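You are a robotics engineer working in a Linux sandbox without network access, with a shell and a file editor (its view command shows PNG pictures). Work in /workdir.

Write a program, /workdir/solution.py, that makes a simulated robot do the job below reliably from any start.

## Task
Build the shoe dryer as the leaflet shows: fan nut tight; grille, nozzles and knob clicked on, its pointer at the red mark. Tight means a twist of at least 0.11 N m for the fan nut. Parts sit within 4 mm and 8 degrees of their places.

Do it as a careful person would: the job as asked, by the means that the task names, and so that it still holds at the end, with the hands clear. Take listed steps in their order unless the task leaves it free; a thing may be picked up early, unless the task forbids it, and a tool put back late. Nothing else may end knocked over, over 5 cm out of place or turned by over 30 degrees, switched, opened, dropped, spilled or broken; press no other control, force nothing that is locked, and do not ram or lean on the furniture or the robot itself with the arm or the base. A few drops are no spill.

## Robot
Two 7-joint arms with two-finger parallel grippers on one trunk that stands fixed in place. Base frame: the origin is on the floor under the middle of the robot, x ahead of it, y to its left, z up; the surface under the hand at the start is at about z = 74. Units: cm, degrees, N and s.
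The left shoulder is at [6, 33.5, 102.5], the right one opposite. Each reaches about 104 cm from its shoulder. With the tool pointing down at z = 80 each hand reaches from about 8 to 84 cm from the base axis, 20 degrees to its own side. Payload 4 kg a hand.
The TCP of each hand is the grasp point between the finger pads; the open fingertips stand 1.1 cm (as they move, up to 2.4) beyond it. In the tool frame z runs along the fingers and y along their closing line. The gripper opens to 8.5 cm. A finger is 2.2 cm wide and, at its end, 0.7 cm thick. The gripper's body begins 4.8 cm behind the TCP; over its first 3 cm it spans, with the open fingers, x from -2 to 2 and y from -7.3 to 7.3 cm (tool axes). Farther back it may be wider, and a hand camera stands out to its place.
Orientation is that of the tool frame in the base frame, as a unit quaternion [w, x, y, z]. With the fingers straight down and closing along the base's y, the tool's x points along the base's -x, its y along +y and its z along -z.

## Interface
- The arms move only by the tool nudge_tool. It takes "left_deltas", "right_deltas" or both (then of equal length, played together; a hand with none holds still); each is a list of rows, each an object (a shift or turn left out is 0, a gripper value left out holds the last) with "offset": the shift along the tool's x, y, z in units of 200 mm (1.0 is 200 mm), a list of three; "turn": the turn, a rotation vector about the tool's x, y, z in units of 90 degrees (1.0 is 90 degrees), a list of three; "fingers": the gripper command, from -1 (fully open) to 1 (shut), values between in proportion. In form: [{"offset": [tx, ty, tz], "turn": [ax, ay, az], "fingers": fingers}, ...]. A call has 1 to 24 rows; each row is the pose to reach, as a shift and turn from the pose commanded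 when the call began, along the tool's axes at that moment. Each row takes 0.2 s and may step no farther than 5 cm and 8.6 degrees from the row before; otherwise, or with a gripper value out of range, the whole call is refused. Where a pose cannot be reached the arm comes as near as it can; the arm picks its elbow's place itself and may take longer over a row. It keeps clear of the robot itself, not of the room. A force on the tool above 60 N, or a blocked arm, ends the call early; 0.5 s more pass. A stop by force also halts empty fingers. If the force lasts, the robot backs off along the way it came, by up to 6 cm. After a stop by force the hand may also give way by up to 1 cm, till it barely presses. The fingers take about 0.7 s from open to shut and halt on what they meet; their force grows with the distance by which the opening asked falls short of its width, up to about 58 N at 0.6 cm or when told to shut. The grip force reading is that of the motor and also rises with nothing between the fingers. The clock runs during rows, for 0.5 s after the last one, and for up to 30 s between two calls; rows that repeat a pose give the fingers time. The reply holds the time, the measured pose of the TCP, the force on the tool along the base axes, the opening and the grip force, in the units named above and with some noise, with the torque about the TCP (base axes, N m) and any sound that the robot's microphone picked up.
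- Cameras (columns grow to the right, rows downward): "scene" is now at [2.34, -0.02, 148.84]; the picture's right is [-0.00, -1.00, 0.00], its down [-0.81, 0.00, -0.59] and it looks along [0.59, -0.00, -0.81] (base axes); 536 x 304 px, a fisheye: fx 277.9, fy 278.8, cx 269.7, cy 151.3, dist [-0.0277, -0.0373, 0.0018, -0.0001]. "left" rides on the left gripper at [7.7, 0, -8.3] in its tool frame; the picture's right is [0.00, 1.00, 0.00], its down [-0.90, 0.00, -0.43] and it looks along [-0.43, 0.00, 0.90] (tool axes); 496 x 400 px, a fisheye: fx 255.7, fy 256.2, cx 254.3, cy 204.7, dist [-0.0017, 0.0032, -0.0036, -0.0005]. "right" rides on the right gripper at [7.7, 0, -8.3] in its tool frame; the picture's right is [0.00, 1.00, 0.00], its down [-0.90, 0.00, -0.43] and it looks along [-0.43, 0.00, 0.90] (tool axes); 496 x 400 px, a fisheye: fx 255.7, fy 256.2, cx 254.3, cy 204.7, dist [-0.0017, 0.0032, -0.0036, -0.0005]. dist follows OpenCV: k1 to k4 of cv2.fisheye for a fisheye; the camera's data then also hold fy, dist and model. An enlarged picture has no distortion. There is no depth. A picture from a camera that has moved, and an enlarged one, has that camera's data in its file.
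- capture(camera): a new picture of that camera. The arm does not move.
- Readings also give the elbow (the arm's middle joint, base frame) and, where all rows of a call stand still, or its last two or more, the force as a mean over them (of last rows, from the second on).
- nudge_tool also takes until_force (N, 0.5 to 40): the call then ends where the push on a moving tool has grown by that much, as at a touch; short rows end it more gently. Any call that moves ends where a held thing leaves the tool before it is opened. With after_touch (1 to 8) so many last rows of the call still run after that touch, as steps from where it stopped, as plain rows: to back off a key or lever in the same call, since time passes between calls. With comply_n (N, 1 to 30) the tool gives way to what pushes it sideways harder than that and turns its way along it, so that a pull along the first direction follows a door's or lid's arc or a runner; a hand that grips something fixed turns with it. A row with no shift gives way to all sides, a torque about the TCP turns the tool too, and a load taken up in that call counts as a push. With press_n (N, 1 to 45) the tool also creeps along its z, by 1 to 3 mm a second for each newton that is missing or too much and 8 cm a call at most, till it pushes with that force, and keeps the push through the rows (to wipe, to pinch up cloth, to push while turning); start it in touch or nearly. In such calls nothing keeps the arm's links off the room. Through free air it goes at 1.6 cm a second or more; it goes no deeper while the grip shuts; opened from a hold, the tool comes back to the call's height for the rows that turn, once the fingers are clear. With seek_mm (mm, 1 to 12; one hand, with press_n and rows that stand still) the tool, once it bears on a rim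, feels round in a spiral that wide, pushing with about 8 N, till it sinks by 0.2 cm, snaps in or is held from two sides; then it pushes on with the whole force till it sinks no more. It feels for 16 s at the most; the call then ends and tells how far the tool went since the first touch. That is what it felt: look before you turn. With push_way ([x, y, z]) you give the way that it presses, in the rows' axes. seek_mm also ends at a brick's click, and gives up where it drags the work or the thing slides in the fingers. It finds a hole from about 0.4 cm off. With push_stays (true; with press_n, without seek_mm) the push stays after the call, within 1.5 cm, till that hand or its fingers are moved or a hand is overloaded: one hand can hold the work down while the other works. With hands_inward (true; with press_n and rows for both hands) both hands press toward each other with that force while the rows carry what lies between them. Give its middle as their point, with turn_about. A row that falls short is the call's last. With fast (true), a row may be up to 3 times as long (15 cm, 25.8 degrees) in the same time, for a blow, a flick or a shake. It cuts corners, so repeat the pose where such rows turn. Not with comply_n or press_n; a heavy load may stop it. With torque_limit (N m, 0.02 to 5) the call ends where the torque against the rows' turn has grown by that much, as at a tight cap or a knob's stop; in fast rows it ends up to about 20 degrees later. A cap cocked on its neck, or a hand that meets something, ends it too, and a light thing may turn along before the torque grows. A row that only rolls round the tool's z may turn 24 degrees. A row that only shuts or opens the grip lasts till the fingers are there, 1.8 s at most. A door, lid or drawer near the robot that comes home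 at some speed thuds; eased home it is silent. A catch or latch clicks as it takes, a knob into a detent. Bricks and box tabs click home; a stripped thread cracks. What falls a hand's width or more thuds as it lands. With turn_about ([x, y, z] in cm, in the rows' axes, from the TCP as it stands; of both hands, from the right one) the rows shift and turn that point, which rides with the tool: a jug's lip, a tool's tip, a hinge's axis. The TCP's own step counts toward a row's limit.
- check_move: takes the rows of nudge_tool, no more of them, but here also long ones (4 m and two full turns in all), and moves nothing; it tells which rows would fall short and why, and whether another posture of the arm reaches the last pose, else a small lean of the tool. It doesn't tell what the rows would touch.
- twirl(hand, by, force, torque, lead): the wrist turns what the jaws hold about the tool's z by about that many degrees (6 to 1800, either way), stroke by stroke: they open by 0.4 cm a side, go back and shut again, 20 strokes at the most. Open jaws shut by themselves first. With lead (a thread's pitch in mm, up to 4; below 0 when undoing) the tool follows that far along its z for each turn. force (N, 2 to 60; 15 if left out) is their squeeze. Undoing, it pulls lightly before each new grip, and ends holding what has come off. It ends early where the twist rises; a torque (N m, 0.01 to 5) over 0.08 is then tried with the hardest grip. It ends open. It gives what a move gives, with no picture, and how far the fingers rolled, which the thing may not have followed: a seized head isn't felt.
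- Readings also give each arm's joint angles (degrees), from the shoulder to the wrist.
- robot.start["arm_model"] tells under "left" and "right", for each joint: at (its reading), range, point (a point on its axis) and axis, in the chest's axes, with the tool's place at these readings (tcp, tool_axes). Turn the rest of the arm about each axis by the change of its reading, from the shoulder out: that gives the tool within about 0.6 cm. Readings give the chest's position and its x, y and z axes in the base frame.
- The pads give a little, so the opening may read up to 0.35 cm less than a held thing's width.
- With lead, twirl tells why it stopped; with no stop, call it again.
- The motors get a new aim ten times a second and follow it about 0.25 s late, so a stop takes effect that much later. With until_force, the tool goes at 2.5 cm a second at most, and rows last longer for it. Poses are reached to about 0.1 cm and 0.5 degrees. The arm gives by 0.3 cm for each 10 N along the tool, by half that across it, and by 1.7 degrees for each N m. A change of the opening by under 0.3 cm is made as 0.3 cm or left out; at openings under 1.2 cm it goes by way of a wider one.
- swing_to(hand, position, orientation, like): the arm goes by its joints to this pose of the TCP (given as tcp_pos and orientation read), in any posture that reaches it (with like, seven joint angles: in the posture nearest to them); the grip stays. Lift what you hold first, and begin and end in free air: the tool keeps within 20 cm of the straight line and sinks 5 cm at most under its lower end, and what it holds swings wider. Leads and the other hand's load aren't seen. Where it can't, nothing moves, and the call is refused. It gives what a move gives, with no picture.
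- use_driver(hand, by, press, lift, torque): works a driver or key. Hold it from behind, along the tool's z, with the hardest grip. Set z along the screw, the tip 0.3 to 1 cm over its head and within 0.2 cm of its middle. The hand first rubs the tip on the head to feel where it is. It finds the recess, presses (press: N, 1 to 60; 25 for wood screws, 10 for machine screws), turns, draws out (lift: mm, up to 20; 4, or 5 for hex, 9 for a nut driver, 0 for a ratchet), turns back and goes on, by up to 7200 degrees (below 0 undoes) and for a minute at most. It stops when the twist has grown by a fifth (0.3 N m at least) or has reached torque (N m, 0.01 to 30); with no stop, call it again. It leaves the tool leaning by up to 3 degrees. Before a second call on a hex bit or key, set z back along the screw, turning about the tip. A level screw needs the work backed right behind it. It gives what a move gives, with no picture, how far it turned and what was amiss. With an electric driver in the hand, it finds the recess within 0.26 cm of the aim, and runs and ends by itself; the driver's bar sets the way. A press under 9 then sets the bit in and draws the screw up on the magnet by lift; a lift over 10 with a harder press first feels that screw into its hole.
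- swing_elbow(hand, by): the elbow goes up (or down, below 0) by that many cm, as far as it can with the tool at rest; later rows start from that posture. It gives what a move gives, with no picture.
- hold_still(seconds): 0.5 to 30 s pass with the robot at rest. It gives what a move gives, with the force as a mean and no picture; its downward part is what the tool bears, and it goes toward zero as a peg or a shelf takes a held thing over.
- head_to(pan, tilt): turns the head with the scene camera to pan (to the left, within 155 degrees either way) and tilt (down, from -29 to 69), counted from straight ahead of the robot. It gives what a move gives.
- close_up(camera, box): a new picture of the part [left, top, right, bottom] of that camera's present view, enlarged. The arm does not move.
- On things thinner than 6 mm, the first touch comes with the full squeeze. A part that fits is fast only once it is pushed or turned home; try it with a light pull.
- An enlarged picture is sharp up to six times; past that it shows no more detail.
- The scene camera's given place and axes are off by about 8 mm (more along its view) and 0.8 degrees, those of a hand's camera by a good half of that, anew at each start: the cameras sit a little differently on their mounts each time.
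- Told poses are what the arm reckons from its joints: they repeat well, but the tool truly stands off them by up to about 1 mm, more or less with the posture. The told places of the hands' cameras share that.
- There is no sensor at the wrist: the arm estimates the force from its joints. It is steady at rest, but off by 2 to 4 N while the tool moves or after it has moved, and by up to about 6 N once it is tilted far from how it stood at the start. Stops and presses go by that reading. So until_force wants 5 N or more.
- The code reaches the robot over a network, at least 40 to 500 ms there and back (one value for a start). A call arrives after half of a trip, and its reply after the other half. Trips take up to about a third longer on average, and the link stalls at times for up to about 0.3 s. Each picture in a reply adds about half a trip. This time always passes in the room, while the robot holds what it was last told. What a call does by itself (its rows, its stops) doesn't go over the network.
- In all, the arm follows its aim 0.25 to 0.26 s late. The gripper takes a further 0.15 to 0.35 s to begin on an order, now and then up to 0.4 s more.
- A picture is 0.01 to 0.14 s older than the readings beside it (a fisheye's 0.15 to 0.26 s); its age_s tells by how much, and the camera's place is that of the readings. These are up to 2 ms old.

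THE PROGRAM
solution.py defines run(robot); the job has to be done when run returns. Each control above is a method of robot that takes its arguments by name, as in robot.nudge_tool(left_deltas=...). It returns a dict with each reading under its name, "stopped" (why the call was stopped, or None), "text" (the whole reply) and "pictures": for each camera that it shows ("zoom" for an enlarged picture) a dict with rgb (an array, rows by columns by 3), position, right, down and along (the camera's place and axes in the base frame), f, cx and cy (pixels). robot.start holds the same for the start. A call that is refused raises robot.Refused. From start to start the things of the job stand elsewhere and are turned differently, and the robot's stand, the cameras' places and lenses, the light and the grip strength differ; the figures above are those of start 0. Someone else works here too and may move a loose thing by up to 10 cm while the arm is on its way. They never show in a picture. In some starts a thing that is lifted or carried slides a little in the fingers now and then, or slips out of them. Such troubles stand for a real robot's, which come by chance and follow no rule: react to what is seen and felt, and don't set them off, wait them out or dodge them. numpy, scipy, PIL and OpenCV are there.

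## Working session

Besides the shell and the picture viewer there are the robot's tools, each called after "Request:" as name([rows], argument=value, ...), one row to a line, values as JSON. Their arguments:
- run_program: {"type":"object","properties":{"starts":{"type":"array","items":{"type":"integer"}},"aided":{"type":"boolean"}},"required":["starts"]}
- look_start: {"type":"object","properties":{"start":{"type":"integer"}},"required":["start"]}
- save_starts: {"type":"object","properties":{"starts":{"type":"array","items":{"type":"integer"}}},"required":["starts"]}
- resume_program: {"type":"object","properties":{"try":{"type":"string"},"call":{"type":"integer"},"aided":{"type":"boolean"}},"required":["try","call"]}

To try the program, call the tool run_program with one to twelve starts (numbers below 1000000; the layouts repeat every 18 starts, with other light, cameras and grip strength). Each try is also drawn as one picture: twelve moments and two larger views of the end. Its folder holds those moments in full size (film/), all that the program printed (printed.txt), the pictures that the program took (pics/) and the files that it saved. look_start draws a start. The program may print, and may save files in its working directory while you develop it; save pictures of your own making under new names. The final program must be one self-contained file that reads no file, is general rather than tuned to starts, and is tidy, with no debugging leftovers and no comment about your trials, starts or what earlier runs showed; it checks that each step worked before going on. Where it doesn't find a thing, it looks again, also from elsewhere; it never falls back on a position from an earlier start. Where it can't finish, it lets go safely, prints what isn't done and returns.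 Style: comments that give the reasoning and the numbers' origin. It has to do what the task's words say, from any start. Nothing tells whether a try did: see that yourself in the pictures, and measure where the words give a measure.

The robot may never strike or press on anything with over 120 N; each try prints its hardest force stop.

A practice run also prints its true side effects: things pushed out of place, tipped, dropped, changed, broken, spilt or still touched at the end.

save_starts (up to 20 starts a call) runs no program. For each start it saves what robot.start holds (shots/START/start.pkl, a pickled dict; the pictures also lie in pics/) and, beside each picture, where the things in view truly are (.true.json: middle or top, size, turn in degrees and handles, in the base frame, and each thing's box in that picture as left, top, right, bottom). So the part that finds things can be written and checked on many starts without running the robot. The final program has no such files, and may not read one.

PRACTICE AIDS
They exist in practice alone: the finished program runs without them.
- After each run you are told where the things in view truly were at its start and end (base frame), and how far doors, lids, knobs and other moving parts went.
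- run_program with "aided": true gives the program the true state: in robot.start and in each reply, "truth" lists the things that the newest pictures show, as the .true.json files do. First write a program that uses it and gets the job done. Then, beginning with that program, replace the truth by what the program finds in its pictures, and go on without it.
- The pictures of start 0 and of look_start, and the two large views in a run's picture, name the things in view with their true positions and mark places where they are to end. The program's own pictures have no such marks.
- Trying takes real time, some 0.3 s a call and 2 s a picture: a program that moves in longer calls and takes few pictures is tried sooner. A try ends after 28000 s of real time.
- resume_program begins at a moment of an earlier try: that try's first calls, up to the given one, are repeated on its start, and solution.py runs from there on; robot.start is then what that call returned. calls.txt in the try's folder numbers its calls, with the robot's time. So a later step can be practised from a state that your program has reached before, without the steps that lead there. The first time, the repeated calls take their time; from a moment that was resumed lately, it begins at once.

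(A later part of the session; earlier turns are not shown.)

```bash
cd /workdir; cat dev/src/50_bench.py
```

```text
# ---------------------------------------------------------------------------- the bench

def directions(tilts, step):
    """Turns that point z evenly all round, at each of these tilts."""
    return np.concatenate([spin(np.linspace(0, 360, int(360 * np.sin(np.radians(tilt)) / step) + 1, endpoint=False))
                           @ lean(tilt) for tilt in tilts])


def near(point, places):
    """Within 1 cm across and 2 cm in height, which pictures from above tell less well."""
    return any(length((point - place) * [1, 1, 0.5]) < 1 for place in places)


def laden_balls(opening, load=None):
    """The hand's balls, with points on what it holds."""
    if load is None:
        return hand_balls(opening)
    points = load.hull[::len(load.hull) // 70 + 1]
    return np.r_[hand_balls(opening), np.c_[points, np.zeros(len(points))]]


@dataclass
class Plan:
    """How to take a part and where to leave it."""
    merit: float
    arm: Arm
    part: Thing
    grip: Grip
    grasp: Pose  # the tool in the part's frame
    goal: Pose  # the part in the room


class Bench:
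    """What stands on the table, as far as the pictures have shown it, and the ways between."""

    def __init__(self, dryer, obstacles):
        self.dryer, self.obstacles = Thing(DRYER, dryer), obstacles
        self.built, self.loose = {}, []
        self.bare = np.empty((0, 4))  # places on the board, and how far it is bare round them
        self.doubts = []  # places where a part was not as it had seemed from afar
        self.touches = []  # places where the fingers met something unseen
        self.entered = set()  # steps whose part has been let go in its place

    def things(self, *left_out):
        return [t for t in (self.dryer, *self.obstacles, *self.built.values(), *self.loose) if t not in left_out]

    def level(self, height):
        return self.dryer.pose.p[2] + height

    def seat(self, step):
        return self.dryer.pose @ step.pose

    def stands(self, pose):
        return pose.tilt < 1 and abs(pose.p[2] - self.level(BOARD)) < 0.45

    def settle(self, part):
        """The board's height is better known than that of a part on it."""
        gap = part.hull[:, 2].min() - self.level(BOARD)
        if abs(gap) < 0.45:
            part.pose = part.pose.raised(-gap)

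    def pointer_is_off(self, part):
        """By more than half of the 8 degrees allowed."""
        return part.kind is KNOB and abs(wrap(heading(part.pose.R[:, 0]) - heading(self.dryer.pose.R[:, 0]))) > 4

    def looks_home(self, part, step):
        """One picture tells a height only to about 0.4 cm; the touch tells the rest."""
        return (part is not None and not self.pointer_is_off(part)
                and part.middle[2] < self.level(step.seat) + part.shape.middle[2] + 0.7)

    def move_dryer(self, pose):
        shift = pose @ self.dryer.pose.inverse()
        for thing in (self.dryer, *self.built.values()):
            thing.pose = shift @ thing.pose

    # ------------------------------------------------------------------------ finding

    def find_dryer(self, views, hiding=()):
        """Follows the dryer, which stands loose and may be pushed by 10 cm."""
        def refined(pose):
            others = [*self.built.values(), *hiding]
            return fit(DRYER, pose, views, shifts(0.4, yaw=1.5), others)

        found = refined(self.dryer.pose)
        if found.score < 0.45:
            turns = spin(np.arange(-30, 31, 2)) @ self.dryer.pose.R
            self.move_dryer(search(DRYER, views, grid(self.dryer.pose.p, 12, 0.6), turns, 0.6)[0].pose)
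            found = refined(self.dryer.pose)
        if found.score < 0.35:
            raise Trouble("the dryer is not to be seen")
        self.move_dryer(found.pose)

    def identify(self, kind, pose, views, freedom, others):
        """Fits a part, turned as its mark says; without its pointer an upright knob is no knob."""
        found = fit(kind.shape, pose, views, freedom, others)
        if kind.mark:
            pose, contrast = read_mark(kind, found.pose, views)
            if kind is KNOB and pose.tilt < 30:
                found = fit(kind.shape, pose, views, shifts(0.1, yaw=3), others)
                found.score += 0.3 if contrast > 0.4 else -0.3
            else:
                found.pose = pose
        return found

    def may_rest(self, part):
        """A real part bears on something, overlaps nothing, and is not one of the leaflet's drawings."""
        things = self.things()
        return (min(part.hull[:, 2].min() - self.level(BOARD), *(t.distance(part.hull).min() for t in things)) < 0.8
                and not any(part.overlaps(t) or t.overlaps(part) for t in things)
                and not any(t.shape is LEAFLET and t.distance(part.hull).min() < 1.5 for t in things))

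    def admit(self, finds, least):
        """Takes, and returns, the best finds that are still wanted and leave room for one another."""
        sockets, before = self.dryer.pose.outward(np.c_[SOCKETS, np.ones(4)]), len(self.loose)
        for kind, found in sorted(finds, key=lambda f: -f[1].support):
            part = Thing(kind.shape, found.pose, kind)
            # An empty socket passes for a strainer with up to 0.6.
            if found.score > (0.68 if near(part.middle, sockets) else least) and self.missing()[kind] and self.may_rest(part):
                self.loose.append(part)
        return self.loose[before:]

    def missing(self):
        return Counter(s.kind for s in STEPS if s not in self.built) - Counter(p.kind for p in self.loose)

    def ground(self, step):
        """Places round the dryer, as far as the table goes."""
        places = grid(self.dryer.pose.p, (34, 62), step)
        return places[self.dryer.distance(places - 3 * UP) > 0.5]

    def find_standing(self, views):
        """Looks for all that is not built in, upright on the board; gives the finds that are left in doubt."""
        def take(guesses, known, least):
            finds = [(kind, self.identify(kind, pose, views, shifts(0.45, z=0.3, yaw=8 * (kind is CARTRIDGE)),
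                                          [thing for thing in known if thing.pose is not pose]))
                     for kind, pose in guesses if self.missing()[kind]]
            self.admit([(kind, f) for kind, f in finds if self.stands(f.pose) and not near(f.pose.p, self.doubts)], least)
            return finds

        guesses, known, self.loose = [(part.kind, part.pose) for part in self.loose], self.things(), []
        take(guesses, known, 0.5)  # what still stands where it stood comes before a look-alike elsewhere
        places = self.ground(0.5) + BOARD * UP
        for kind, count in self.missing().items():
            turns = spin(np.arange(0, 180, 15 if kind is CARTRIDGE else 180))
            spare = 6 if kind is KNOB else 3  # the dark knob hardly stands out from the board
            guesses += [(kind, f.pose) for f in search(kind.shape, views, places, turns, 0.5, kind.tint, count + spare, True)]
        take(guesses, self.things(), 0.58)  # chance gives up to 0.4
        return take(guesses, self.things(), 0.47)  # this round knows what the last one's finds hide

    def find_fallen(self, views, leaning):
        """Tries the missing parts in the poses that they come to rest in by themselves, or leaning on something."""
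        top, known, finds = grid(self.dryer.pose.p, 15, 0.7), self.things(), []
        places = np.concatenate([self.ground(0.7) + (BOARD - 0.4) * UP] + [top + z * UP for z in np.arange(-3.5, 4, 0.9)])
        places = places[np.min([t.distance(places + UP) for t in known], axis=0) > 0.3]
        for kind in self.missing():
            step = np.clip(130 / kind.shape.size, 9, 25)
            turns = directions(np.arange(step, 180, step) if leaning else (0, 86, 180), step)
            if kind is CARTRIDGE:
                turns = np.concatenate([turns, turns @ spin(90)])
            freedom = shifts(0.5, z=0.5, tilt=step / 2, yaw=step / 2)
            finds += [(kind, self.identify(kind, rough.pose, views, freedom, known))
                      for rough in search(kind.shape, views, places, turns, 0.7, kind.tint, 10, True)]
        return finds

    def open_board(self, views, height):
        """A map of places at this height over the board, and through which of them a picture sees its green."""
        places = grid(self.dryer.pose.p + (BOARD + height) * UP, (30, 60), 0.5).reshape(121, -1, 3)
        green = [likeness(v, BOARD_TINT, v.project(places)) * v.contains(v.project(places)) for v in views]
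        return places, np.max(green, axis=0) > 0.4

    def find_spots(self, views):
        """From afar a small part shows few clear edges, but it leaves a spot on the board that nothing else explains."""
        places, known = self.open_board(views, 1.1)
        known |= np.min([thing.distance(places) for thing in self.things()], axis=0) < 1.2
        spots = uniform_filter(1.0 - known, 3) * (uniform_filter(1.0 * known, 17) > 0.6)  # 1.5 cm wide, with board round it
        finds = []
        while spots.max() > 0.5:
            spot = places[np.unravel_index(np.argmax(spots), spots.shape)]
            spots[length(places - spot) < 4] = 0
            for kind in self.missing():
                tints = [likeness(v, kind.tint, v.project(spot[None, None])) for v in views if v.shows(spot[None])[0]]
                if kind.shape.size < 5 and tints and np.median(tints) > 0.6:
                    finds.append((kind, Fit(Pose(spot - 1.1 * UP), 0.5, count=500)))
        return finds

    def find_bare(self, views):
        places, green = self.open_board(views, 0)
        room = 0.5 * distance_transform_edt(green)
        self.bare = np.dstack([places, room])[room > 2]

    # ------------------------------------------------------------------------ planning

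    @staticmethod
    def gaps(tools, balls, things, floor):
        """The room round each ball, for a stack of tool poses."""
        points = tools.outward(balls[:, :3])
        room = points[..., 2] - floor
        for thing in things:
            room = np.minimum(room, thing.distance(points))
        return room - balls[:, 3]

    def route(self, arm, start, goal, balls, things, floor):
        """The lowest way that stays 2 cm clear of everything, or None if none is within reach."""
        straight = arm.way(start, goal)
        bow = np.outer(np.sin(np.linspace(0, np.pi, len(straight))), unit(np.cross(UP, goal.p - start.p)))
        lifts = np.arange(0, 30, 1.5)[:, None]
        for detour in (0, 6, -6, 12, -12, 20, -20):
            way = Pose(straight.p + detour * bow, straight.R)
            blocked = self.gaps(way.raised(lifts), balls, things, floor).min(-1) < 2
            z = maximum_filter1d(way.p[:, 2] + (blocked * (lifts + 1.5)).max(0), 3)
            way = way.at_height(np.minimum(np.maximum.accumulate(z), np.maximum.accumulate(z[::-1])[::-1]))
            if arm.slack(way).min() > min(arm.slack(start), 0) - 1:
                return Pose.join([start[None], way, goal[None]])
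        return None

    def viewpoint(self, arm, part, taken):
        """A clear pose with a free sight of the part, from another side than the views taken."""
        slants = [(0, 0)] + [(22, toward) for toward in (0, 90, 180, 270)]
        tools = Pose.join([arm.vantage(part.middle, distance + part.shape.size / 2, roll, *slant)[None]
                           for distance, roll, slant in product((17, 25), range(-135, 136, 45), slants)])
        rays, others = (tools @ arm.camera).p - part.middle, self.things(part)
        lines = part.middle + np.linspace(0.1, 1, 19)[:, None, None] * rays
        sight = np.min([thing.distance(lines) for thing in others], axis=(0, 1))
        apart = np.min([length(unit(rays) - unit(v.pose.p - part.middle)) for v in taken] + [0 * sight + 0.7], axis=0)
        merit = np.minimum(sight, 2) / 2 + 3 * apart - length(rays) / 30 - np.abs(arm.posture(tools)[1][:, 6]) / 600
        room = self.gaps(tools, hand_balls(arm.width), self.things(), self.level(BOARD)).min(-1)
        return tools[np.argmax(merit - 10 * (room < 2) - 10 * (arm.slack(tools) < 0))]

    def rate(self, arms, tools, balls, things, floor):
        """How well each arm can come to each pose, work its fingers there and leave; -inf if it can't."""
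        way = Pose.join([tools.backed(np.array([[0], [2], [4], [7]])), tools.raised(np.array([[3], [7]]))])
        gaps = self.gaps(way, balls, things, floor).min(0)
        slack = np.array([arm.slack(way).min(0) for arm in arms])
        rolls = np.array([arm.posture(tools)[1][:, 6] for arm in arms])
        tilts = 180 - tools.tilt
        # Wanted: reach to spare, room round the hand, an easy wrist, an upright tool that closes level.
        merit = (np.minimum(slack, 6) / 4 - np.exp(-gaps / 0.7).sum(-1) / 3 - (rolls / 180) ** 2
                 - tilts / 25 - (tilts / 45) ** 2 - 8 * np.abs(tools.R[:, 2, 1]))
        return np.where((gaps.min(-1) > 0) & (slack > 0), merit, -np.inf)

    def plans(self, arms, part, grips, goals, keyed=False):
        """The best plan for each arm, grip and tilt.

        goals(grip, tilt) gives the poses in which the part may be left when it is held at the grip's first yaw.
        """
        others, board = self.things(part), self.level(BOARD)
        floor = np.clip(part.hull[:, 2].min(), self.level(TABLE), board)
        for grip, tilt in ((grip, tilt) for grip in grips for tilt in grip.tilts):
            grasps, places = grip.tools(tilt), goals(grip, tilt)
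            balls = np.r_[hand_balls(grip.opening), hand_balls(grip.width + 0.3)]
            if not len(places) or self.gaps(grasps[0].backed(np.arange(5)), balls, [Thing(part.shape, Pose())], -np.inf).min() < 0:
                continue
            take = self.rate(arms, part.pose @ grasps, balls, others, floor)
            leave = self.rate(arms, places @ grasps[0], balls, others, board)
            for arm, merits in zip(arms, take[:, :, None] + leave[:, None]):
                if keyed:  # left only in the turn that goes with its grasp
                    merits = np.where(np.eye(len(merits)), merits, -np.inf)
                a, b = np.unravel_index(np.argmax(merits), merits.shape)
                if merits[a, b] > -np.inf:
                    yield Plan(merits[a, b] - 4 * abs(grip.aside), arm, part, grip, grasps[a], places[b] @ grasps[0] @ grasps[a].inverse())

    def fittings(self, arms, part, step):
        """Plans that bring a part to its place, if no other loose part lies in the way there."""
        seat = self.seat(step).raised(step.fall)
        arriving = Thing(part.shape, self.seat(step).raised(step.depth))
        if any(arriving.overlaps(other) or other.overlaps(arriving) for other in self.loose if other is not part):
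            return []
        return self.plans(arms, part, part.kind.grips, lambda grip, tilt: seat @ Pose(R=spin(np.array(grip.yaws) - grip.yaws[0])),
                          keyed=part.kind is KNOB)

    def restings(self, part, R):
        """The part in this attitude, turned all round, on a few roomy spots of bare board near it."""
        turns = spin(np.arange(0, 360, 30)) @ R
        hull = (part.shape.hull - part.shape.middle) @ R.T
        poses = Pose(-hull[:, 2].min() * UP, turns) @ Pose(-part.shape.middle)
        places, radius = self.bare[:, :3], length(hull[:, :2]).max()
        room = np.min([t.distance(places + 1.5 * UP) for t in self.things()], axis=0) - radius
        bare = self.bare[:, 3] - min(radius, 4)
        merit = np.minimum(room, 6) + np.minimum(bare, 2) - length(places - part.middle) / 8
        free, found = (room > 1) & (bare > 0), [poses[:0]]
        for other in self.loose:
            if other is not part and not self.stands(other.pose):  # the hand will need room there
                free &= length(places - other.middle) > 13
        while free.any() and len(found) < 9:
            spot = places[free][np.argmax(merit[free])]
            found.append(Pose(spot) @ poses)
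            free &= length(places - spot) > 7
        return Pose.join(found)

    def ease(self, arms, part, places, grip, grasps):
        """How well the part could be taken up again from each of these places."""
        room = hand_balls(grip.opening), self.things(part), self.level(BOARD)
        return np.max([self.rate(arms, places @ grasp, *room) for grasp in grasps], axis=(0, 1))

    def standings(self, arms, part):
        """Plans that stand a part upright on bare board, where it can be taken from above."""
        places, first = self.restings(part, np.eye(3)), part.kind.grips[0]
        places = places[self.ease(arms, part, places, first, first.tools(0)[::4]) > -np.inf]
        grips = [replace(grip, tilts=Grip.tilts) for grip in part.kind.grips]
        grips += [grip.slanted(30, 45, 60, 75) for grip in part.kind.waists if part.pose.tilt > 40]
        return self.plans(arms, part, grips, lambda grip, tilt: places)

    def layings(self, arms, part):
        """Plans that lay a part on its side, at such a place and turn that it can then be stood up."""
        @cache
        def easy(grip, side):
            places = self.restings(part, lean(-90 * side) @ spin(-grip.yaws[0]))
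            ease = self.ease(arms, part, places, grip, (grip.tools(45 * side)[0], grip.tools(-45 * side)[len(grip.yaws) // 2]))
            return places[ease > ease.max(initial=-np.inf) - 1.5]

        for waist in part.kind.waists if part.pose.tilt > 40 else ():
            grip = replace(waist, height=part.shape.top - waist.height) if part.pose.tilt > 135 else waist
            yield from self.plans(arms, part, [grip.slanted(*range(45, 151, 15))], lambda _, tilt: easy(waist, np.sign(tilt)))

    def movings(self, arms, part):
        """Plans that only bring a part out into the open as it lies, gripped across, corner to corner or end to end."""
        grips = [replace(waist, height=part.shape.top / 2, width=np.abs(spin(roll)[0, :2]) @ (waist.width, part.shape.top),
                         tilts=(tilt,), roll=roll, aside=aside)
                 for waist, aside in product(part.kind.waists, (0, 0.6, -0.6))
                 for tilt, roll in ((0, 0), (180, 0), *product([90], range(0, 180, 30)))]
        return self.plans(arms, part, [grip for grip in grips if grip.width < 7.6],
                          lambda grip, tilt: self.restings(part, DOWN_AXES @ grip.tools(tilt).R[0].T))

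    def shifting(self, arms, parts):
        """A plan that brings one of these parts a step nearer to where it can be fitted from, or None."""
        neighbours = [other for other in self.loose if other not in parts
                      and any(other.distance(part.middle[None] + 5 * UP) < 8 for part in parts)]
        for chosen, planner in product((parts, neighbours), (self.standings, self.layings, self.movings)):
            plan = self.best(plan for part in chosen for plan in planner(arms, part))
            if plan:
                return plan
        return None

    def best(self, plans):
        """The best of the plans whose part can also be carried all the way."""
        for plan in sorted(plans, key=lambda plan: -plan.merit):
            balls = laden_balls(plan.grip.width, Thing(plan.part.shape, plan.grasp.inverse()))
            start, goal = ((pose @ plan.grasp).raised(3) for pose in (plan.part.pose, plan.goal))
            if self.route(plan.arm, start, goal, balls, self.things(plan.part), self.level(LOW)):
                return plan
        return None
```

```bash
cd /workdir; cat dev/src/60_job.py
```

```text
# ---------------------------------------------------------------------------- the job

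class Job:
    """Takes the steps in order; after any trouble it looks the bench over and goes on from there."""

    def __init__(self, robot):
        self.robot, readings = robot, dict(robot.start)
        self.arms = [Arm(robot, side, readings) for side in ("left", "right")]
        self.bench = None
        self.plan = None  # for the part last taken

    # ------------------------------------------------------------------------ moving

    def go(self, arm, goal, height=LOW):
        """Goes round all that is known, and over the given height in case something has been moved."""
        bench = self.bench
        room = laden_balls(arm.width, arm.load), bench.things(), bench.level(height)
        hubs = (arm.vantage(bench.dryer.pose.p, 35, roll) for roll in (0, 90, -90))
        for stops in ([arm.pose, goal], *([arm.pose, hub, goal] for hub in (*hubs, arm.park))):
            legs = [bench.route(arm, start, end, *room) for start, end in zip(stops, stops[1:])]
            if all(legs):
                break
        else:
            raise Trouble(f"no clear way for the {arm.side} arm")
        reply = arm.follow(Pose.join(legs), 2.5 if arm.load else 4.5)
        if reply["stopped"] or length(arm.pose.p - goal.p) > 1.5:
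            raise Trouble(f"the {arm.side} arm was held up")

    def park(self, arm):
        if length(arm.pose.p - arm.park.p) > 2:
            self.go(arm, arm.park, HIGH)
        if arm.twisted:
            arm.swing(arm.park)

    def travel(self, arm, goal, height=LOW):
        for other in self.arms:
            if other is not arm or arm.twisted and not arm.load:
                self.park(other)
        self.go(arm, goal, height)

    # ------------------------------------------------------------------------ looking

    def look_ahead(self):
        """Finds the dryer and the leaflet roughly, with the head; the table is at about 74."""
        for pan, tilt in ((0, 55), (20, 48), (-20, 48), (0, 65)):
            self.robot.head_to(pan=pan, tilt=tilt)
            near, wide = (View(self.robot.close_up(camera="scene", box=box)["pictures"]["zoom"], Pose(), (0, 0), np.empty((0, 4)))
                          for box in ([150, 50, 390, 250], [130, 20, 440, 270]))
            rough = search(DRYER, [near], grid(np.array([55, 0, 74 - TABLE]), (20, 28), 0.8), spin(np.arange(0, 180, 4)), 0.8)[0]
            # Only the slot tells one end from the other; the dial is meant to face the user.
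            poses = [rough.pose @ Pose(R=spin(angle)) for angle in (0, 180)]
            found = max((fit(DRYER, pose, [near], shifts(0.6, z=0.6, tilt=1, yaw=3)) for pose in poses), key=lambda f: f.score)
            if found.score > 0.45:
                card = search(LEAFLET, [wide], grid(np.array([80, 0, 74]), (25, 60), 1), spin(np.arange(-20, 21, 3)) @ lean(31),
                              1, resting=True)[0]
                dryer = Pose(found.pose.p, spin(heading(found.pose.R[:, 0]))).at_height(74 - TABLE)
                return Bench(dryer, [Thing(LEAFLET, card.pose)] if card.score > 0.3 else [])
        raise Trouble("the dryer is not to be seen")

    def overview(self, arm, out=0):
        """Pictures of the arm's half of the table, from over the tallest part; out widens the round."""
        views = []
        for x, y in ((-13, 14), (-13 - out, 38 + out), (7 + out, 38 + out), (7 + out, 14 - out)):
            target = self.bench.dryer.pose.p + (x, y * arm.sign, BOARD)
            self.travel(arm, arm.vantage(target, 41), HIGH)
            views.append(arm.view())
        return views

    def tune_camera(self, arm, views):
        """Learns the camera's errors of place and colour from the dryer, seen from all round."""
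        bench, close = self.bench, []
        for how in ((30, 135), (24, 45, 18, 90), (20, 0, 20), (24, -45, 18, -90), (30, -135)):
            self.travel(arm, arm.vantage(bench.dryer.pose.p, *how))
            close.append(arm.view())
        arm.mount, pose, miss = calibrate(close + views, bench.dryer.pose)
        if miss > 1:
            raise Trouble(f"the {arm.side} camera's pictures of the dryer disagree")
        bench.move_dryer(pose)
        plate = pose.outward(patch((-2, 0, 2), (-11, -9, 9, 11), [0]))
        arm.white = np.median(np.concatenate([sample(v.tint, v.project(plate)[None])[0][v.shows(plate)] for v in close]), axis=0)
        for view in views:
            view.tint -= np.float32(arm.white)

    def begin(self):
        for arm in self.arms:
            arm.grip(0)
            arm.swing(arm.park)
        self.bench, views = self.look_ahead(), []
        for arm in self.arms:
            own = self.overview(arm)
            self.tune_camera(arm, own)
            views += own
        self.bench.find_dryer(views)
        self.follow_up(views, self.bench.find_standing(views))
        self.bench.find_bare(views)

    def survey(self, step):
        """Finds everything anew; a part that is wanted and not seen is sought in its place and farther out."""
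        bench, views = self.bench, []
        for out in (0, 14):
            for arm in self.arms:
                arm.grip(0)
                views += self.overview(arm, out)
            bench.find_dryer(views)
            doubtful = bench.find_standing(views)
            if (bench.missing()[step.kind] or step in bench.entered) and not out:
                self.attempt(self.try_place, step)
            self.follow_up(views, doubtful)
            if not bench.missing()[step.kind]:
                break
        bench.find_bare(views)

    def follow_up(self, views, finds):
        """Looks from close by at whatever may be one of the parts that do not stand plainly on the board."""
        bench, tried = self.bench, defaultdict(list)
        finds = finds + bench.find_spots(views) if bench.missing() else []
        for leaning in (False, True):
            finds = finds + bench.find_fallen(views, leaning)
            for _ in range(3):
                fresh = [(kind, f) for kind, f in finds if not near(Thing(kind.shape, f.pose).middle, tried[kind])]
                for part in bench.admit(fresh, 0.45):
                    tried[part.kind].append(part.middle)
                    closer = []
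                    with suppress(Trouble):
                        closer = [(part.kind, self.examine(part))]
                    bench.loose.remove(part)
                    bench.admit(closer, 0.58)

    def examine(self, part):
        """Finds from three sides just how a part lies, and which way up."""
        bench, kind, views = self.bench, part.kind, []
        arm = min(self.arms, key=lambda arm: length(arm.shoulder - part.middle))
        for _ in range(3):
            self.travel(arm, bench.viewpoint(arm, part, views))
            views.append(arm.view(part.middle + patch(*[(-1, 1)] * 3) * (part.shape.size / 3 + 1.5)))
        step = np.clip(100 / kind.shape.size, 8, 20)
        low = np.r_[part.middle[:2], part.hull[:, 2].min()]
        places = np.concatenate([grid(low + z * UP, 2, 0.4) for z in np.arange(-1, 1.1, 0.4)])
        turns = directions(np.linspace(0, 180, int(180 / step) + 1), step)
        poses = [part.pose, search(kind.shape, views, places, turns, 0.4, kind.tint, 1, True)[0].pose]
        poses += [pose @ kind.shape.turned_over for pose in poses]
        freedom = shifts(0.4, z=0.4, tilt=step / 2, yaw=step / 2)
        return max((bench.identify(kind, pose, views, freedom, bench.things(part)) for pose in poses),
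                   key=lambda f: f.support * (1 - f.pose.tilt / 2000))

    # ------------------------------------------------------------------------ taking

    def pick(self, plan):
        """Takes a last look from over the part, grips it, and checks the width."""
        arm, part, bench, name = plan.arm, plan.part, self.bench, plan.part.kind.name
        arm.grip(plan.grip.opening)
        self.travel(arm, (part.pose @ plan.grasp).backed(7))
        freedom = shifts(0.8, z=0.03, yaw=5 * bool(part.kind.mark or part.pose.tilt > 10))
        views = [arm.view(part.hull)]
        found = fit(part.shape, part.pose, views, freedom, bench.things(part))
        # From afar a fallen part can pass for a standing one; from here it then reaches 0.55, the right pose 0.64 or more.
        least = 0.58 if bench.stands(part.pose) and not near(part.pose.p, bench.doubts) else 0.4
        if found.score < least or part.pose.tilt < 10 and part.kind is not CARTRIDGE and found.support < fit(
                part.shape, found.pose @ part.shape.turned_over, views, freedom, bench.things(part)).support:
            bench.doubts.append(part.pose.p)
            raise Trouble(f"the {name} is not as it was seen")
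        part.pose = found.pose
        tool = part.pose @ plan.grasp
        arm.move(tool.backed(6.5), rest=0)
        arm.feel(tool)
        short = tool.inward(arm.pose.p)
        if length(short) > 0.3:
            if near(arm.pose.p, bench.touches):  # a second time: no picture has shown what is there
                bench.obstacles += [Thing(BUMP, Pose(tip)) for tip in arm.pose.outward(hand_balls(arm.width)[[0, 1, 13, 14], :3])]
            bench.touches.append(arm.pose.p)
            arm.move(tool.backed(7))
            raise Trouble(f"the fingers met something beside the {name}")
        arm.grip(0)
        if abs(arm.width - plan.grip.width + 0.1) > 0.4:
            bench.doubts.append(part.pose.p)
            arm.grip(plan.grip.opening)
            arm.move(tool.backed(7))
            raise Trouble(f"the fingers did not get the {name}")
        # The pads centre the part between them; only along them does the tool's own miss remain.
        arm.load = Thing(part.shape, Pose(-short * [1, 0, 1]) @ plan.grasp.inverse(), part.kind)
        self.plan, bench.loose = plan, [other for other in bench.loose if other is not part]

    def carry(self, plan, goal):
        """Lifts the part off its peg or out from between its neighbours, and brings it to the goal."""
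        arm = plan.arm
        arm.move(arm.pose.raised(2), step=0.8, rest=0)
        self.travel(arm, goal @ arm.load.pose.inverse())
        if arm.width < plan.grip.width - 0.7:
            arm.load = arm.load if arm.width > 0.4 else None
            raise Trouble(f"the {plan.part.kind.name} slipped in the fingers")

    def see_load(self, plan, view):
        """A held part can slide along the fingers and tip between them; this finds out how it sits."""
        arm, kind = plan.arm, plan.part.kind
        tool = arm.pose
        freedom = shifts(0.12, 0.03, 0.7) @ np.kron(np.eye(2), tool.R.T)
        freedom = np.r_[freedom, [np.r_[0, 0, 0, 6 * tool.R[:, 1]]]]
        if kind is KNOB:
            freedom = np.r_[freedom, shifts(0, yaw=4)]
        found = fit(kind.shape, tool @ arm.load.pose, [view], freedom, pivot=plan.grip.height * UP)
        if found.score > 0.35:
            arm.load.pose = tool.inverse() @ found.pose
        return arm.held

    def let_go(self, plan):
        arm, part = plan.arm, plan.arm.held
        arm.grip(min(plan.grip.width + 1, 8.5))
        arm.load = None
        arm.move(arm.pose.backed(7), step=1.5)
        return part

    def set_down(self, plan, goal):
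        """Leaves the held part standing or lying at the goal."""
        arm = plan.arm
        self.carry(plan, goal.raised(3.5))
        self.see_load(plan, arm.view(arm.held.hull))
        tool = goal @ arm.load.pose.inverse()
        arm.move(tool.raised(2), step=1)
        arm.feel(tool.raised(-0.5), force=6)
        self.bench.loose.append(self.let_go(plan))

    # ------------------------------------------------------------------------ fitting

    def aim(self, plan, step):
        """Sees the held part and its place in one picture, so that the camera's errors cancel."""
        arm, bench = plan.arm, self.bench
        spun = bench.seat(step).inverse() @ plan.goal
        view = arm.view(np.r_[arm.held.hull, bench.seat(step).at_height(bench.level(0)).outward(patch((-7, 7), (-7, 7), [0]))])
        part = self.see_load(plan, view)
        found = fit(DRYER, bench.dryer.pose, [view], shifts(0.4, yaw=0.3), [part, *bench.things(bench.dryer)], step.pose.p)
        if found.score < 0.33:
            raise Trouble("the dryer is not where it was seen")
        bench.move_dryer(found.pose)
        seat = bench.seat(step)
        if step.at in SOCKETS:  # these fits leave under 1 mm, so the socket is fitted alone, or its pipe, which has some play
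            pipe = next((pipe for below, pipe in bench.built.items() if below.at == step.at and below.kind in PIPES), None)
            host = pipe or Thing(SOCKET, seat.at_height(bench.level(0)))
            freedom = shifts(0.05, tilt=1) if pipe else shifts(0.15, z=0.2)
            pose = fit(host.shape, host.pose, [view], freedom, [part, *bench.things(host, bench.dryer)], np.zeros(3)).pose
            seat = Pose(pose.p + pose.axis * host.shape.top, seat.R).at_height(seat.p[2])
        tool = seat @ Pose(R=spun.R) @ arm.load.pose.inverse()
        if step.fall and bench.gaps(tool.raised(step.fall), hand_balls(arm.width), [bench.dryer], -np.inf).min() < -0.05:
            raise Trouble(f"the {step.kind.name} has slid too deep between the fingers")
        return tool

    def insert(self, arm, step, tool):
        """Puts the held part into its place, and tells whether it is home; tool is the pose that would seat it."""
        def proud():
            return arm.pose.p[2] - tool.p[2]

        arm.move(tool.raised(step.depth + 0.7), step=1)
        clicked = heard_click(arm.feel(tool.raised(step.fall - 0.5)))
        if step.kind is NUT:
            arm.screw(90, 0.05)  # so that the thread has it
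            return False
        if step.push and proud() > step.depth - 0.25:  # not a strainer: dragged about, it tips between the fingers
            clicked |= heard_click(arm.nudge([{}] * 2, press_n=10, seek_mm=4, push_way=list(-arm.pose.R[2])))
        if step.push and not clicked:
            clicked = arm.lean_on(step.push, tool.p[2] - 0.6)
        if proud() > (step.fall + 0.1 if step.fall else step.depth - 0.12):
            raise Trouble(f"the {step.kind.name} does not go in")
        return clicked or not step.clicks and (not step.push or -0.45 < proud() < 0.3)

    def inspect(self, plan, step):
        """The part as a picture shows it in its place or on the way in, or None."""
        bench, kind = self.bench, step.kind
        poses = Pose(bench.seat(step).p, plan.goal.R).raised(np.arange(0, 1 if step.fall else step.depth + 0.3, 0.7))
        view = plan.arm.view(poses.outward(kind.shape.hull).reshape(-1, 3))
        freedom = shifts(0.1, z=0.6, tilt=1.0 * (kind in PIPES))
        found = max((bench.identify(kind, pose, [view], freedom, bench.things()) for pose in poses), key=lambda f: f.score)
        return Thing(kind.shape, found.pose, kind) if found.score > 0.52 else None

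    def turn_home(self, plan, step):
        """With a new, central grip: runs the nut down its thread, or turns the knob to the mark."""
        arm = plan.arm
        self.pick(plan)
        if step.kind is KNOB:
            goal = Pose(plan.part.pose.p, self.bench.seat(step).R)
            arm.move(goal @ arm.load.pose.inverse(), torque_limit=0.3)
            tight = True
        else:  # 0.15 N m is a third over what is asked; the thread takes about six turns
            tight = arm.screw(1800, 0.15, calls=5)
        self.let_go(plan)
        if not tight:
            raise Trouble("the nut does not come tight")

    def press(self, arm, step, hard):
        """Pushes on the part's top with the fingertips, which can't slide as a grip does; gives how proud it feels."""
        opening, R = step.kind.straddle, arm.pose.R
        arm.grip(opening)
        corner = np.array([-np.sign(R[2, 0]) * (abs(R[2, 0]) > 0.08), 0, tip_reach(opening)])  # the tips' lowest
        home = Pose(self.bench.seat(step).p + step.kind.shape.top * UP - R @ corner, R)
        arm.move(home.raised(step.depth + 1))
        clicked = heard_click(arm.feel(home.raised(-0.9)))
        if hard and not clicked and (step.clicks or arm.pose.p[2] > home.p[2] + 0.3):
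            clicked = arm.lean_on(50, home.p[2] - 0.6)  # push fits take up to 45 N
        proud = 0 if clicked else arm.pose.p[2] - home.p[2]
        arm.move(arm.pose.backed(7), step=1.5)
        return proud

    def secure(self, plan, step, home):
        """Checks, by sight and touch, a part that was let go in its place, and brings it home if it isn't."""
        arm, bench = plan.arm, self.bench
        part, proud = self.inspect(plan, step), 0
        if part and (step.kind is NUT or bench.pointer_is_off(part)):
            self.turn_home(replace(plan, part=part), step)
            part = self.inspect(plan, step)
        if not (home and bench.looks_home(part, step)):
            proud = self.press(arm, step, hard=part and step.push)
            part = self.inspect(plan, step)
        if bench.looks_home(part, step) and (abs(proud) < 0.35 or step.fall):
            bench.built[step] = part
        elif part and proud > -0.5:
            bench.loose.append(part)  # it is to be lifted out and fitted anew

    def try_place(self, step):
        """A part may have been left in its place unfinished, or have fallen into it."""
        part = Thing(step.kind.shape, self.bench.seat(step).raised(step.fall), step.kind)
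        plan = self.bench.best(self.bench.fittings(self.arms, part, step))
        if plan:
            self.travel(plan.arm, (plan.goal @ plan.grasp).backed(7), HIGH)
            self.secure(plan, step, home=step.kind is STRAINER)

    def install(self, plan, step):
        self.pick(plan)
        self.carry(plan, plan.goal.raised(7))  # from here the camera sees past the part into its place
        home = self.insert(plan.arm, step, self.aim(plan, step))
        self.bench.entered.add(step)
        self.let_go(plan)
        self.secure(plan, step, home)
        if step not in self.bench.built:
            raise Trouble(f"the {step.kind.name} is not home")

    # ------------------------------------------------------------------------ the order of work

    def advance(self, step):
        """Does the step, or moves a part so that it can be done."""
        bench, kind = self.bench, step.kind
        parts = [part for part in bench.loose if part.kind is kind]
        if not parts:
            raise Trouble(f"no {kind.name} is to be seen")
        if step in bench.entered and bench.missing()[kind]:
            raise Trouble(f"a {kind.name} may be stuck in its place")
        for part in bench.loose:
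            bench.settle(part)
        plan = bench.best(plan for part in parts if part.pose.tilt < 40 for plan in bench.fittings(self.arms, part, step))
        if plan:
            return self.install(plan, step)
        plan = bench.shifting(self.arms, parts)
        if not plan:
            raise Trouble(f"no {kind.name} can be gripped")
        self.pick(plan)
        self.set_down(plan, plan.goal)
        if plan.goal.tilt > 1:  # on its side it settles and rolls a little
            bench.loose[-1].pose = self.examine(bench.loose[-1]).pose

    def recover(self):
        """Puts a part that is still held back where it was taken, or else straight down; lets what fell come to rest."""
        for arm in self.arms:
            if arm.load:
                self.bench.doubts.append(self.plan.part.pose.p)
                with suppress(Trouble):
                    self.set_down(self.plan, self.plan.part.pose)
            if arm.load:
                with suppress(Trouble):
                    arm.feel(arm.pose.raised(self.bench.level(TABLE) - arm.held.hull[:, 2].min()), force=6)
                    self.let_go(self.plan)
        self.robot.hold_still(seconds=3)

    def attempt(self, action, *arguments):
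        """Tells whether the action went through; if not, the hands are made free."""
        try:
            action(*arguments)
        except Trouble as trouble:
            print(f"Trouble: {trouble}.")
            self.recover()
            return False
        return True

    def work(self):
        if not any(self.attempt(self.begin) for _ in range(3)):
            return
        for step in STEPS:
            known = True  # whether the bench is as it was last seen
            for _ in range(10):
                known = known or self.attempt(self.survey, step)
                if known and step not in self.bench.built:
                    known = self.attempt(self.advance, step)
                if step in self.bench.built:
                    break
            else:
                return


def run(robot):
    job = Job(robot)
    job.work()
    for arm in job.arms if job.bench else ():
        job.attempt(job.park, arm)
    left = [step.kind.name for step in STEPS if not job.bench or step not in job.bench.built]
    print(f"Not fitted: {', '.join(left)}." if left else "The shoe dryer is built.")
```

```bash
cd /workdir; cat dev/hooks.py dev/drops.py; cat dev/lib.py dev/cases.py; ls runs | tail -30
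```

```text
# ======== development hooks (never in the final file)
import pickle,sys,traceback,time as _time
_CAP=2200
_log=open('log.txt','w');_S={'truth':[],'clock':0,'rec':[],'n':0,'npic':0}
_NM={'fan wheel':'fan wheel','fan nut':'fan nut','filter':'dust filter','grille':'fan grille','knob':'timer knob','cartridge':'scent cartridge','strainer':'lint strainer','short pipe':'short air pipe','long pipe':'long air pipe','blue nozzle':'blue shoe nozzle','orange nozzle':'orange shoe nozzle'}
def L(*a): print(f"[{_S['n']} {_S['clock']:.0f}s]",*a,file=_log,flush=True)
def _r(v,k=2): return np.round(v,k).tolist()
def _true(kind,pose):
    m=pose.outward(kind.shape.middle[None])[0]
    c=[t for t in _S['truth'] if t['name']==_NM[kind.name]]
    if not c: return ''
    t=min(c,key=lambda t:length(m-t['centre']))
    return f"err{_r(m-t['centre'])} truetilt {t['tilt']}"+(f" dyaw {wrap(heading(pose.R[:,0])-t['yaw']-90):.0f}" if kind.mark else '')
class _Rec:
    def __init__(s,robot): s.r=robot;s.start=robot.start;s.Refused=robot.Refused
    def __getattr__(s,name):
        def f(**k):
            try: rep=getattr(s.r,name)(**k)
            except s.r.Refused as e:
                _S['rec'].append((name,k,str(e)));L('REFUSED',name,e);raise
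            _S['n']+=1;_S['clock']=rep.get('clock',_S['clock'])
            if _S['clock']>_CAP: raise RuntimeError('time cap')
            if rep.get('truth'): _S['truth']=rep['truth']
            q=dict(rep);q['pictures']={c:{x:y for x,y in p.items() if x!='rgb'} for c,p in (rep.get('pictures') or {}).items()}
            _S['rec'].append((name,k,q))
            extra=[l for l in rep['text'].split('\n') if l.startswith(('heard','stopped','seek','felt','fingers rolled','press'))]
            if rep['stopped'] or extra:
                side=k.get('hand') or ('left' if 'left_deltas' in k else 'right')
                L('   ',name,{x:y for x,y in k.items() if 'deltas' not in x and x!='push_way'},'z',rep[side+'_tcp_pos'][2],'F',rep[side+'_contact_force'],' / '.join(x[:110] for x in extra) or rep['stopped'])
            return rep
        return f
_KS={s.kind.shape:s.kind for s in STEPS}
_fit=fit
def fit(shape,pose,views,freedom,others=(),pivot=None):
    f=_fit(shape,pose,views,freedom,others,pivot);who=sys._getframe(1).f_code.co_name
    if who in('pick','see_load','aim','refined') or who=='identify' and len(views)<5:
        k=_KS.get(shape)
        L('  fit',who,k.name if k else 'dryer',f'score {f.score:.2f} shown {f.shown:.2f} n {f.count} moved',_r(f.pose.p-pose.p),_r(turn_vector(f.pose.R@pose.R.T),1),_true(k,f.pose) if k else _r(f.pose.p))
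    return f
def _wrap(cls,name,before=None,after=None):
    g=getattr(cls,name)
    def f(*a,**k):
        if before: before(*a,**k)
        try: r=g(*a,**k)
        except Trouble as e:
            if name in('advance','begin','survey','try_place','set_down'): L('TROUBLE',type(e).__name__,e,[x.name for x in traceback.extract_tb(e.__traceback__) if x.name!='f'])
            raise
        if after: after(r,*a,**k)
        return r
    setattr(cls,name,f)
_wrap(Job,'survey');_wrap(Job,'begin')
_wrap(Job,'advance',lambda j,s:L('== step',STEPS.index(s),s.kind.name))
_wrap(Job,'pick',lambda j,p:L(' plan',p.arm.side,f'tilt {180-p.grasp.tilt:.0f} merit {p.merit:.1f} from',_r(p.part.pose.p,1),f'ptilt {p.part.pose.tilt:.0f} to',_r(p.goal.p,1)),lambda r,j,p:L('  gripped',p.arm.width))
_wrap(Job,'insert',None,lambda r,j,a,s,t:L(f'  inserted gap {a.pose.p[2]-t.p[2]:.2f} xy',_r((a.pose.p-t.p)[:2]),'home',r))
_wrap(Arm,'lean_on',None,lambda r,a,fo,fl:L(f'  leaned gap {a.pose.p[2]-fl-.6:.2f} click',r,'lastF',_S['rec'][-2][2][a.side+'_contact_force']))
_wrap(Job,'inspect',None,lambda r,j,p,s:L('  inspect',f'proud {r.middle[2]-j.bench.level(s.seat)-r.shape.middle[2]:.2f}' if r else None))
_wrap(Job,'press',None,lambda r,j,a,s,hard:L(f'  pressed proud {r:.2f}'))
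_wrap(Arm,'swing',lambda a,g:L(' swing',a.side,a.read('joint angles')))
_wrap(Job,'try_place',lambda j,s:L(' try_place'))
_wrap(Job,'set_down',lambda j,p,g:L(' set_down at',_r(g.p,1),f'tilt {g.tilt:.0f}'))
_wrap(Job,'examine',lambda j,p:L(' examine',p.kind.name,_r(p.middle,1),f'tilt {p.pose.tilt:.0f}'),lambda r,j,p:L(' examined',_r(Thing(p.shape,r.pose).middle,1),f'score {r.score:.2f} tilt {r.pose.tilt:.0f}',_true(p.kind,r.pose)))
_wrap(Job,'follow_up',None,lambda r,j,v,d:_sv(j.bench))
_sv=(lambda b:L('survey: missing',[k.name for k in b.missing()],'dryer',_r(b.dryer.pose.p),_r(heading(b.dryer.pose.R[:,0])),'odd',[(p.kind.name,_r(p.middle,1),round(float(p.pose.tilt)),_true(p.kind,p.pose)) for p in b.loose if p.pose.tilt>1 or abs(p.pose.p[2]-b.level(BOARD))>.4]))
_run=run
def run(robot):
    t=_time.time()
    try: _run(_Rec(robot))
    except Exception:
        L(traceback.format_exc());print(traceback.format_exc()[-400:])
    L('end real',round(_time.time()-t))
    st=dict(robot.start);st['pictures']={c:{x:y for x,y in p.items() if x!='rgb'} for c,p in st['pictures'].items()}
    pickle.dump((st,_S['rec']),open('rec.pkl','wb'))

# ======== development only: lets parts fall on purpose, to practise the recovery
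import os,zlib
_CAP=2300
_D={'left':0,'armed':False}
_nudge=Arm.nudge
def _nudge2(self,rows,**o):
    if _D['armed'] and self.load and len(rows)>7 and not o:
        _D['armed']=False;k=int(_D['rng'].integers(2,max(3,int(.8*len(rows))-2)));kind=self.load.kind
        rows=[dict(r,**({'fingers':1-min(self.width+2,8.5)/4.25} if i>=k else {})) for i,r in enumerate(rows[:k+3])]
        _nudge(self,rows);self.load=None;_D['fell']=kind
        raise Trouble('injected drop')
    return _nudge(self,rows,**o)
Arm.nudge=_nudge2
_install=Job.install
def _install2(self,plan,step):
    _D['armed']=_D['left']>0
    try: return _install(self,plan,step)
    finally: _D['armed']=False
Job.install=_install2
def _where(job,kind):
    b=job.bench;job.robot.capture(camera='scene')
    c=[t for t in _S['truth'] if t['name']==_NM[kind.name] and not any(p.kind is kind and length(p.middle-t['centre'])<1 for p in b.things())]
    return c[0] if len(c)==1 else None
def _work(self):
    rng=_D['rng']=np.random.default_rng(zlib.crc32(self.robot.start['pictures']['scene']['rgb'].tobytes()))
    if not any(self.attempt(self.begin) for _ in range(3)): return
    name,todo=_MENU[int(rng.integers(len(_MENU)))];L('MENU',name);bad=set()
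    for k,drops in todo:
        step=STEPS[k]
        if step.at in bad: continue
        _D['left']=drops;known=_D.get('known',True);tries=0
        while tries<6 and step not in self.bench.built:
            tries+=1;_D['fell']=None
            known=known or self.attempt(self.survey,step)
            if known and step not in self.bench.built: known=self.attempt(self.advance,step)
            if _D['fell']:
                tries=0;_D['left']-=1;t=_where(self,step.kind)
                easy=t and t['tilt']<2 and abs(t['foot_top_z'][0]-74.9)<.15
                L('DROP',step.kind.name,t and (t['centre'],t['tilt'],t['foot_top_z']),'easy' if easy else 'HARD')
                if easy:
                    R=spin(t['yaw']+90);self.bench.loose.append(Thing(step.kind.shape,Pose(np.array(t['centre'])-step.kind.shape.middle,R).at_height(self.bench.level(BOARD)),step.kind));known=True
                else: _D['left']=0
        _D['known']=known
        L('RESULT',k,step.kind.name,'ok' if step in self.bench.built else 'FAILED')
        if step not in self.bench.built:
            bad.add(step.at);_D['known']=False
Job.work=_work
_MENU=[('front',[(0,1),(1,6),(2,3),(3,3),(4,6),(5,2)]),
       ('knob on',[(2,0),(3,0),(4,6),(5,3),(6,4),(7,4),(8,4),(9,4)])]
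import glob,pickle,json,time,os
_src=''.join(open(f).read() for f in sorted(glob.glob('/workdir/dev/src/*.py')))
import sys
_d=f'/tmp/src_{os.getpid()}';os.makedirs(_d,exist_ok=True);open(_d+'/all_src.py','w').write(_src);sys.path.insert(0,_d)
import importlib,all_src
globals().update({k:v for k,v in vars(all_src).items() if not k.startswith('__')})
def load(f): return pickle.load(open(f,'rb'))
def mkview(pic,mount=Pose(),white=(0,0)):
    if 'tool' in pic: tool=Pose(*pic['tool']);w=pic['width']
    elif 'tcp' in pic: tool=Pose(pic['tcp'],pic['R']);w=8.5
    else: tool=None
    if tool is None: balls=np.zeros((0,4))
    else:
        b=hand_balls(w)[:-4];balls=np.c_[tool.outward(b[:,:3]),b[:,3]]
    v=View(pic,mount,white,balls);v.rgb=pic['rgb'];return v
def draw(view,items,scale=1,crop=None):
    im=cv2.resize(view.rgb,None,fx=scale,fy=scale,interpolation=cv2.INTER_CUBIC)
    for shape,pose,*col in items:
        pts,_,_=visible_edges(shape,pose,view,())
        for u in view.project(pose.outward(pts)):
            u=(u+0.5)*scale-0.5
            cv2.circle(im,(int(u[0]*16),int(u[1]*16)),12,col[0] if col else (255,0,0),-1,cv2.LINE_AA,4)
    return im
def sheet(ims,cols,out='/tmp/m.png',size=None):
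    if size: ims=[cv2.resize(i,(size,size),interpolation=cv2.INTER_AREA) for i in ims]
    ims=list(ims)+[np.zeros_like(ims[0])]*(-len(ims)%cols)
    cv2.imwrite(out,np.vstack([np.hstack(ims[k:k+cols]) for k in range(0,len(ims),cols)])[...,::-1])
TN={'fan wheel':'fan','fan nut':'nut','dust filter':'filter','fan grille':'grille','timer knob':'knob','scent cartridge':'cart','lint strainer':'strainer','short air pipe':'short','long air pipe':'long','blue shoe nozzle':'blue','orange shoe nozzle':'orange'}
def survey_data(s):
    C=load('/workdir/dev/cal.pkl');d=load(f'/workdir/runs/013_start{s}/data.pkl');V=[]
    for side in('left','right'):
        c=C[s,side];b=Pose(*c[2:]);m=Pose(*c[:2]);w=[]
        for k in range(5):
            v=mkview(d[f'{side}_cal{k}'],m);P=b.outward(np.array([[x,y,0] for x in(-2,0,2) for y in(-11,-9,9,11)]));P=P[v.shows(P)]
            w+=list(sample(v.tint,v.project(P)[None])[0])
        w=np.median(w,0);V+=[mkview(d[f'{side}_sur{k}'],m,w) for k in range(4)]
    T={}
    for k,p in d.items():
        if isinstance(p,dict) and p.get('truth'):
            for t in p['truth']: T[t['name'],tuple(t['centre'])]=t
    return d,V,b,list(T.values())
def run_pics(d):
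    """call number -> picture dict (with rgb, tool pose, width, truth) of a run folder"""
    st,rec=load(d+'/rec.pkl');files=sorted(glob.glob(d+'/pics/*_zoom.png'),key=lambda f:int(os.path.basename(f).split('_')[0]))
    out={};n=0;k=0;R=dict(st)
    for name,kw,r in rec:
        if isinstance(r,str): continue
        n+=1;R.update(r)
        if name=='close_up':
            p=dict(r['pictures']['zoom']);p['file']=files[k];k+=1;s=kw['camera'];p['side']=s;p['truth']=r.get('truth')
            if s!='scene':
                w,x,y,z=R[s+'_orientation'];p['tool']=(np.array(R[s+'_tcp_pos']),Rotation.from_quat([x,y,z,w]).as_matrix());p['width']=R[s+'_grip_width']
            out[n]=p
    return out
def rgb(p):
    p['rgb']=cv2.imread(p['file'])[...,::-1].copy();return p
def run_cal(d):
    """mount and white of each hand camera in a run, and the dryer's pose"""
    f=d+'/cal.pkl'
    if not os.path.exists(f):
        P=run_pics(d);out={}
        import re
        b=Pose(eval(re.search(r'dryer (\[.*?\])',[l for l in open(d+'/log.txt') if 'survey:' in l][0])[1]))
        for s in('left','right'):
            V=[mkview(rgb(p)) for p in [p for p in P.values() if p['side']==s][:9]]
            m,pose,miss=calibrate(V[4:]+V[:4],b);pl=pose.outward(patch((-2,0,2),(-11,-9,9,11),[0]))
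            w=np.median(np.concatenate([sample(v.tint,v.project(pl)[None])[0][v.shows(pl)] for v in V[4:]]),axis=0)
            out[s]=(np.array(m.p),np.array(m.R),w);out['dryer']=(np.array(pose.p),np.array(pose.R))
        pickle.dump(out,open(f,'wb'))
    return load(f)
def run_view(P,C,n):
    p=P[n];c=C[p['side']];return mkview(rgb(dict(p)),Pose(c[0],c[1]),c[2])
def log_calls(d,pat):
    import re
    return [int(l[1:].split()[0]) for l in open(d+'/log.txt') if re.search(pat,l)]
def crop(v,point,half,size=260,items=()):
    c=v.project(np.array([point],float))[0];h=half/v.pixel_size(np.array(point,float));sc=size/(2*h)
    M=np.array([[sc,0,size/2-sc*c[0]],[0,sc,size/2-sc*c[1]]]);im=cv2.warpAffine(v.rgb,M,(size,size),flags=cv2.INTER_CUBIC)
    for shape,pose in items:
        for u in v.project(pose.outward(visible_edges(shape,pose,v,())[0])): cv2.circle(im,tuple((M@[*u,1]).astype(int).tolist()),1,(255,0,0),-1)
    return im
def views_of(d,a,b,point):
    P=run_pics(d);C=run_cal(d);V=[run_view(P,C,n) for n in P if a<=n<=b and P[n]['side']!='scene']
    return [v for v in V if v.shows(np.array([point],float))[0]]
import sys,re;sys.path.insert(0,'/workdir/dev')
from lib import *
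KINDS={s.kind.name:s.kind for s in STEPS}
_a=Arm(None,'left',dict(load('/workdir/shots/0/start.pkl')));CAM=_a.camera
def jpic(f):
    p=json.load(open(f[:-3]+'json'));p['file']=f;p['rgb']=cv2.imread(f)[...,::-1].copy()
    t=camera_pose(p)@CAM.inverse();p['tool']=(t.p,t.R);p['width']=0;return p
def files(d): return sorted(glob.glob(d+'/pics/*_zoom.png')+glob.glob(d+'/pics/*_scene.png'),key=lambda f:int(os.path.basename(f).split('_')[0]))[1:]
def jcal(d):
    f=d+'/jcal.pkl'
    if not os.path.exists(f):
        F=files(d)[2:20];out={}
        b=Pose(eval(re.search(r'dryer (\[.*?\])',[l for l in open(d+'/log.txt') if 'survey:' in l][0])[1]))
        for s,G in(('left',F[:9]),('right',F[9:])):
            V=[mkview(jpic(g)) for g in G]
            m,pose,miss=calibrate(V[4:]+V[:4],b);pl=pose.outward(patch((-2,0,2),(-11,-9,9,11),[0]))
            w=np.median(np.concatenate([sample(v.tint,v.project(pl)[None])[0][v.shows(pl)] for v in V[4:]]),axis=0)
            out[s]=(np.array(m.p),np.array(m.R),w);out['dryer']=(np.array(pose.p),np.array(pose.R))
        pickle.dump(out,open(f,'wb'))
    return load(f)
def jview(C,f,side): c=C[side];return mkview(jpic(f),Pose(c[0],c[1]),c[2])
def cases(d):
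    """(kind, truth, built steps, files after the drop) for each hard drop"""
    F=files(d);at=[k for k,f in enumerate(F) if 'scene' in f];built=[];k=0
    for l in open(d+'/log.txt'):
        m=re.search(r'RESULT (\d+) .* ok',l)
        if m: built.append(STEPS[int(m[1])])
        m=re.search(r'DROP (.*?) (\(.*\)|None) (\w+)',l)
        if m:
            if m[3]=='HARD': yield KINDS[m[1]],eval(m[2]),list(built),F[at[k]+1:]
            k+=1
def bench_for(d,built,F):
    C=jcal(d);V=[jview(C,f,'left' if k<4 else 'right') for k,f in enumerate(F[:8])]
    B=Bench(Pose(*C['dryer']),[])
    for s in built: B.built[s]=Thing(s.kind.shape,B.seat(s),s.kind)
    return B,V
017_start11
017_start12
017_start13
017_start15
017_start17
017_start3
017_start5
017_start7
017_start8
017_start9
018_start0
018_start1
018_start10
018_start11
018_start14
018_start16
018_start2
018_start3
018_start4
018_start6
018_start7
018_start8
019_start1001
019_start1002
019_start1003
019_start1004
019_start1005
019_start1006
019_start1007
019_start1008
```

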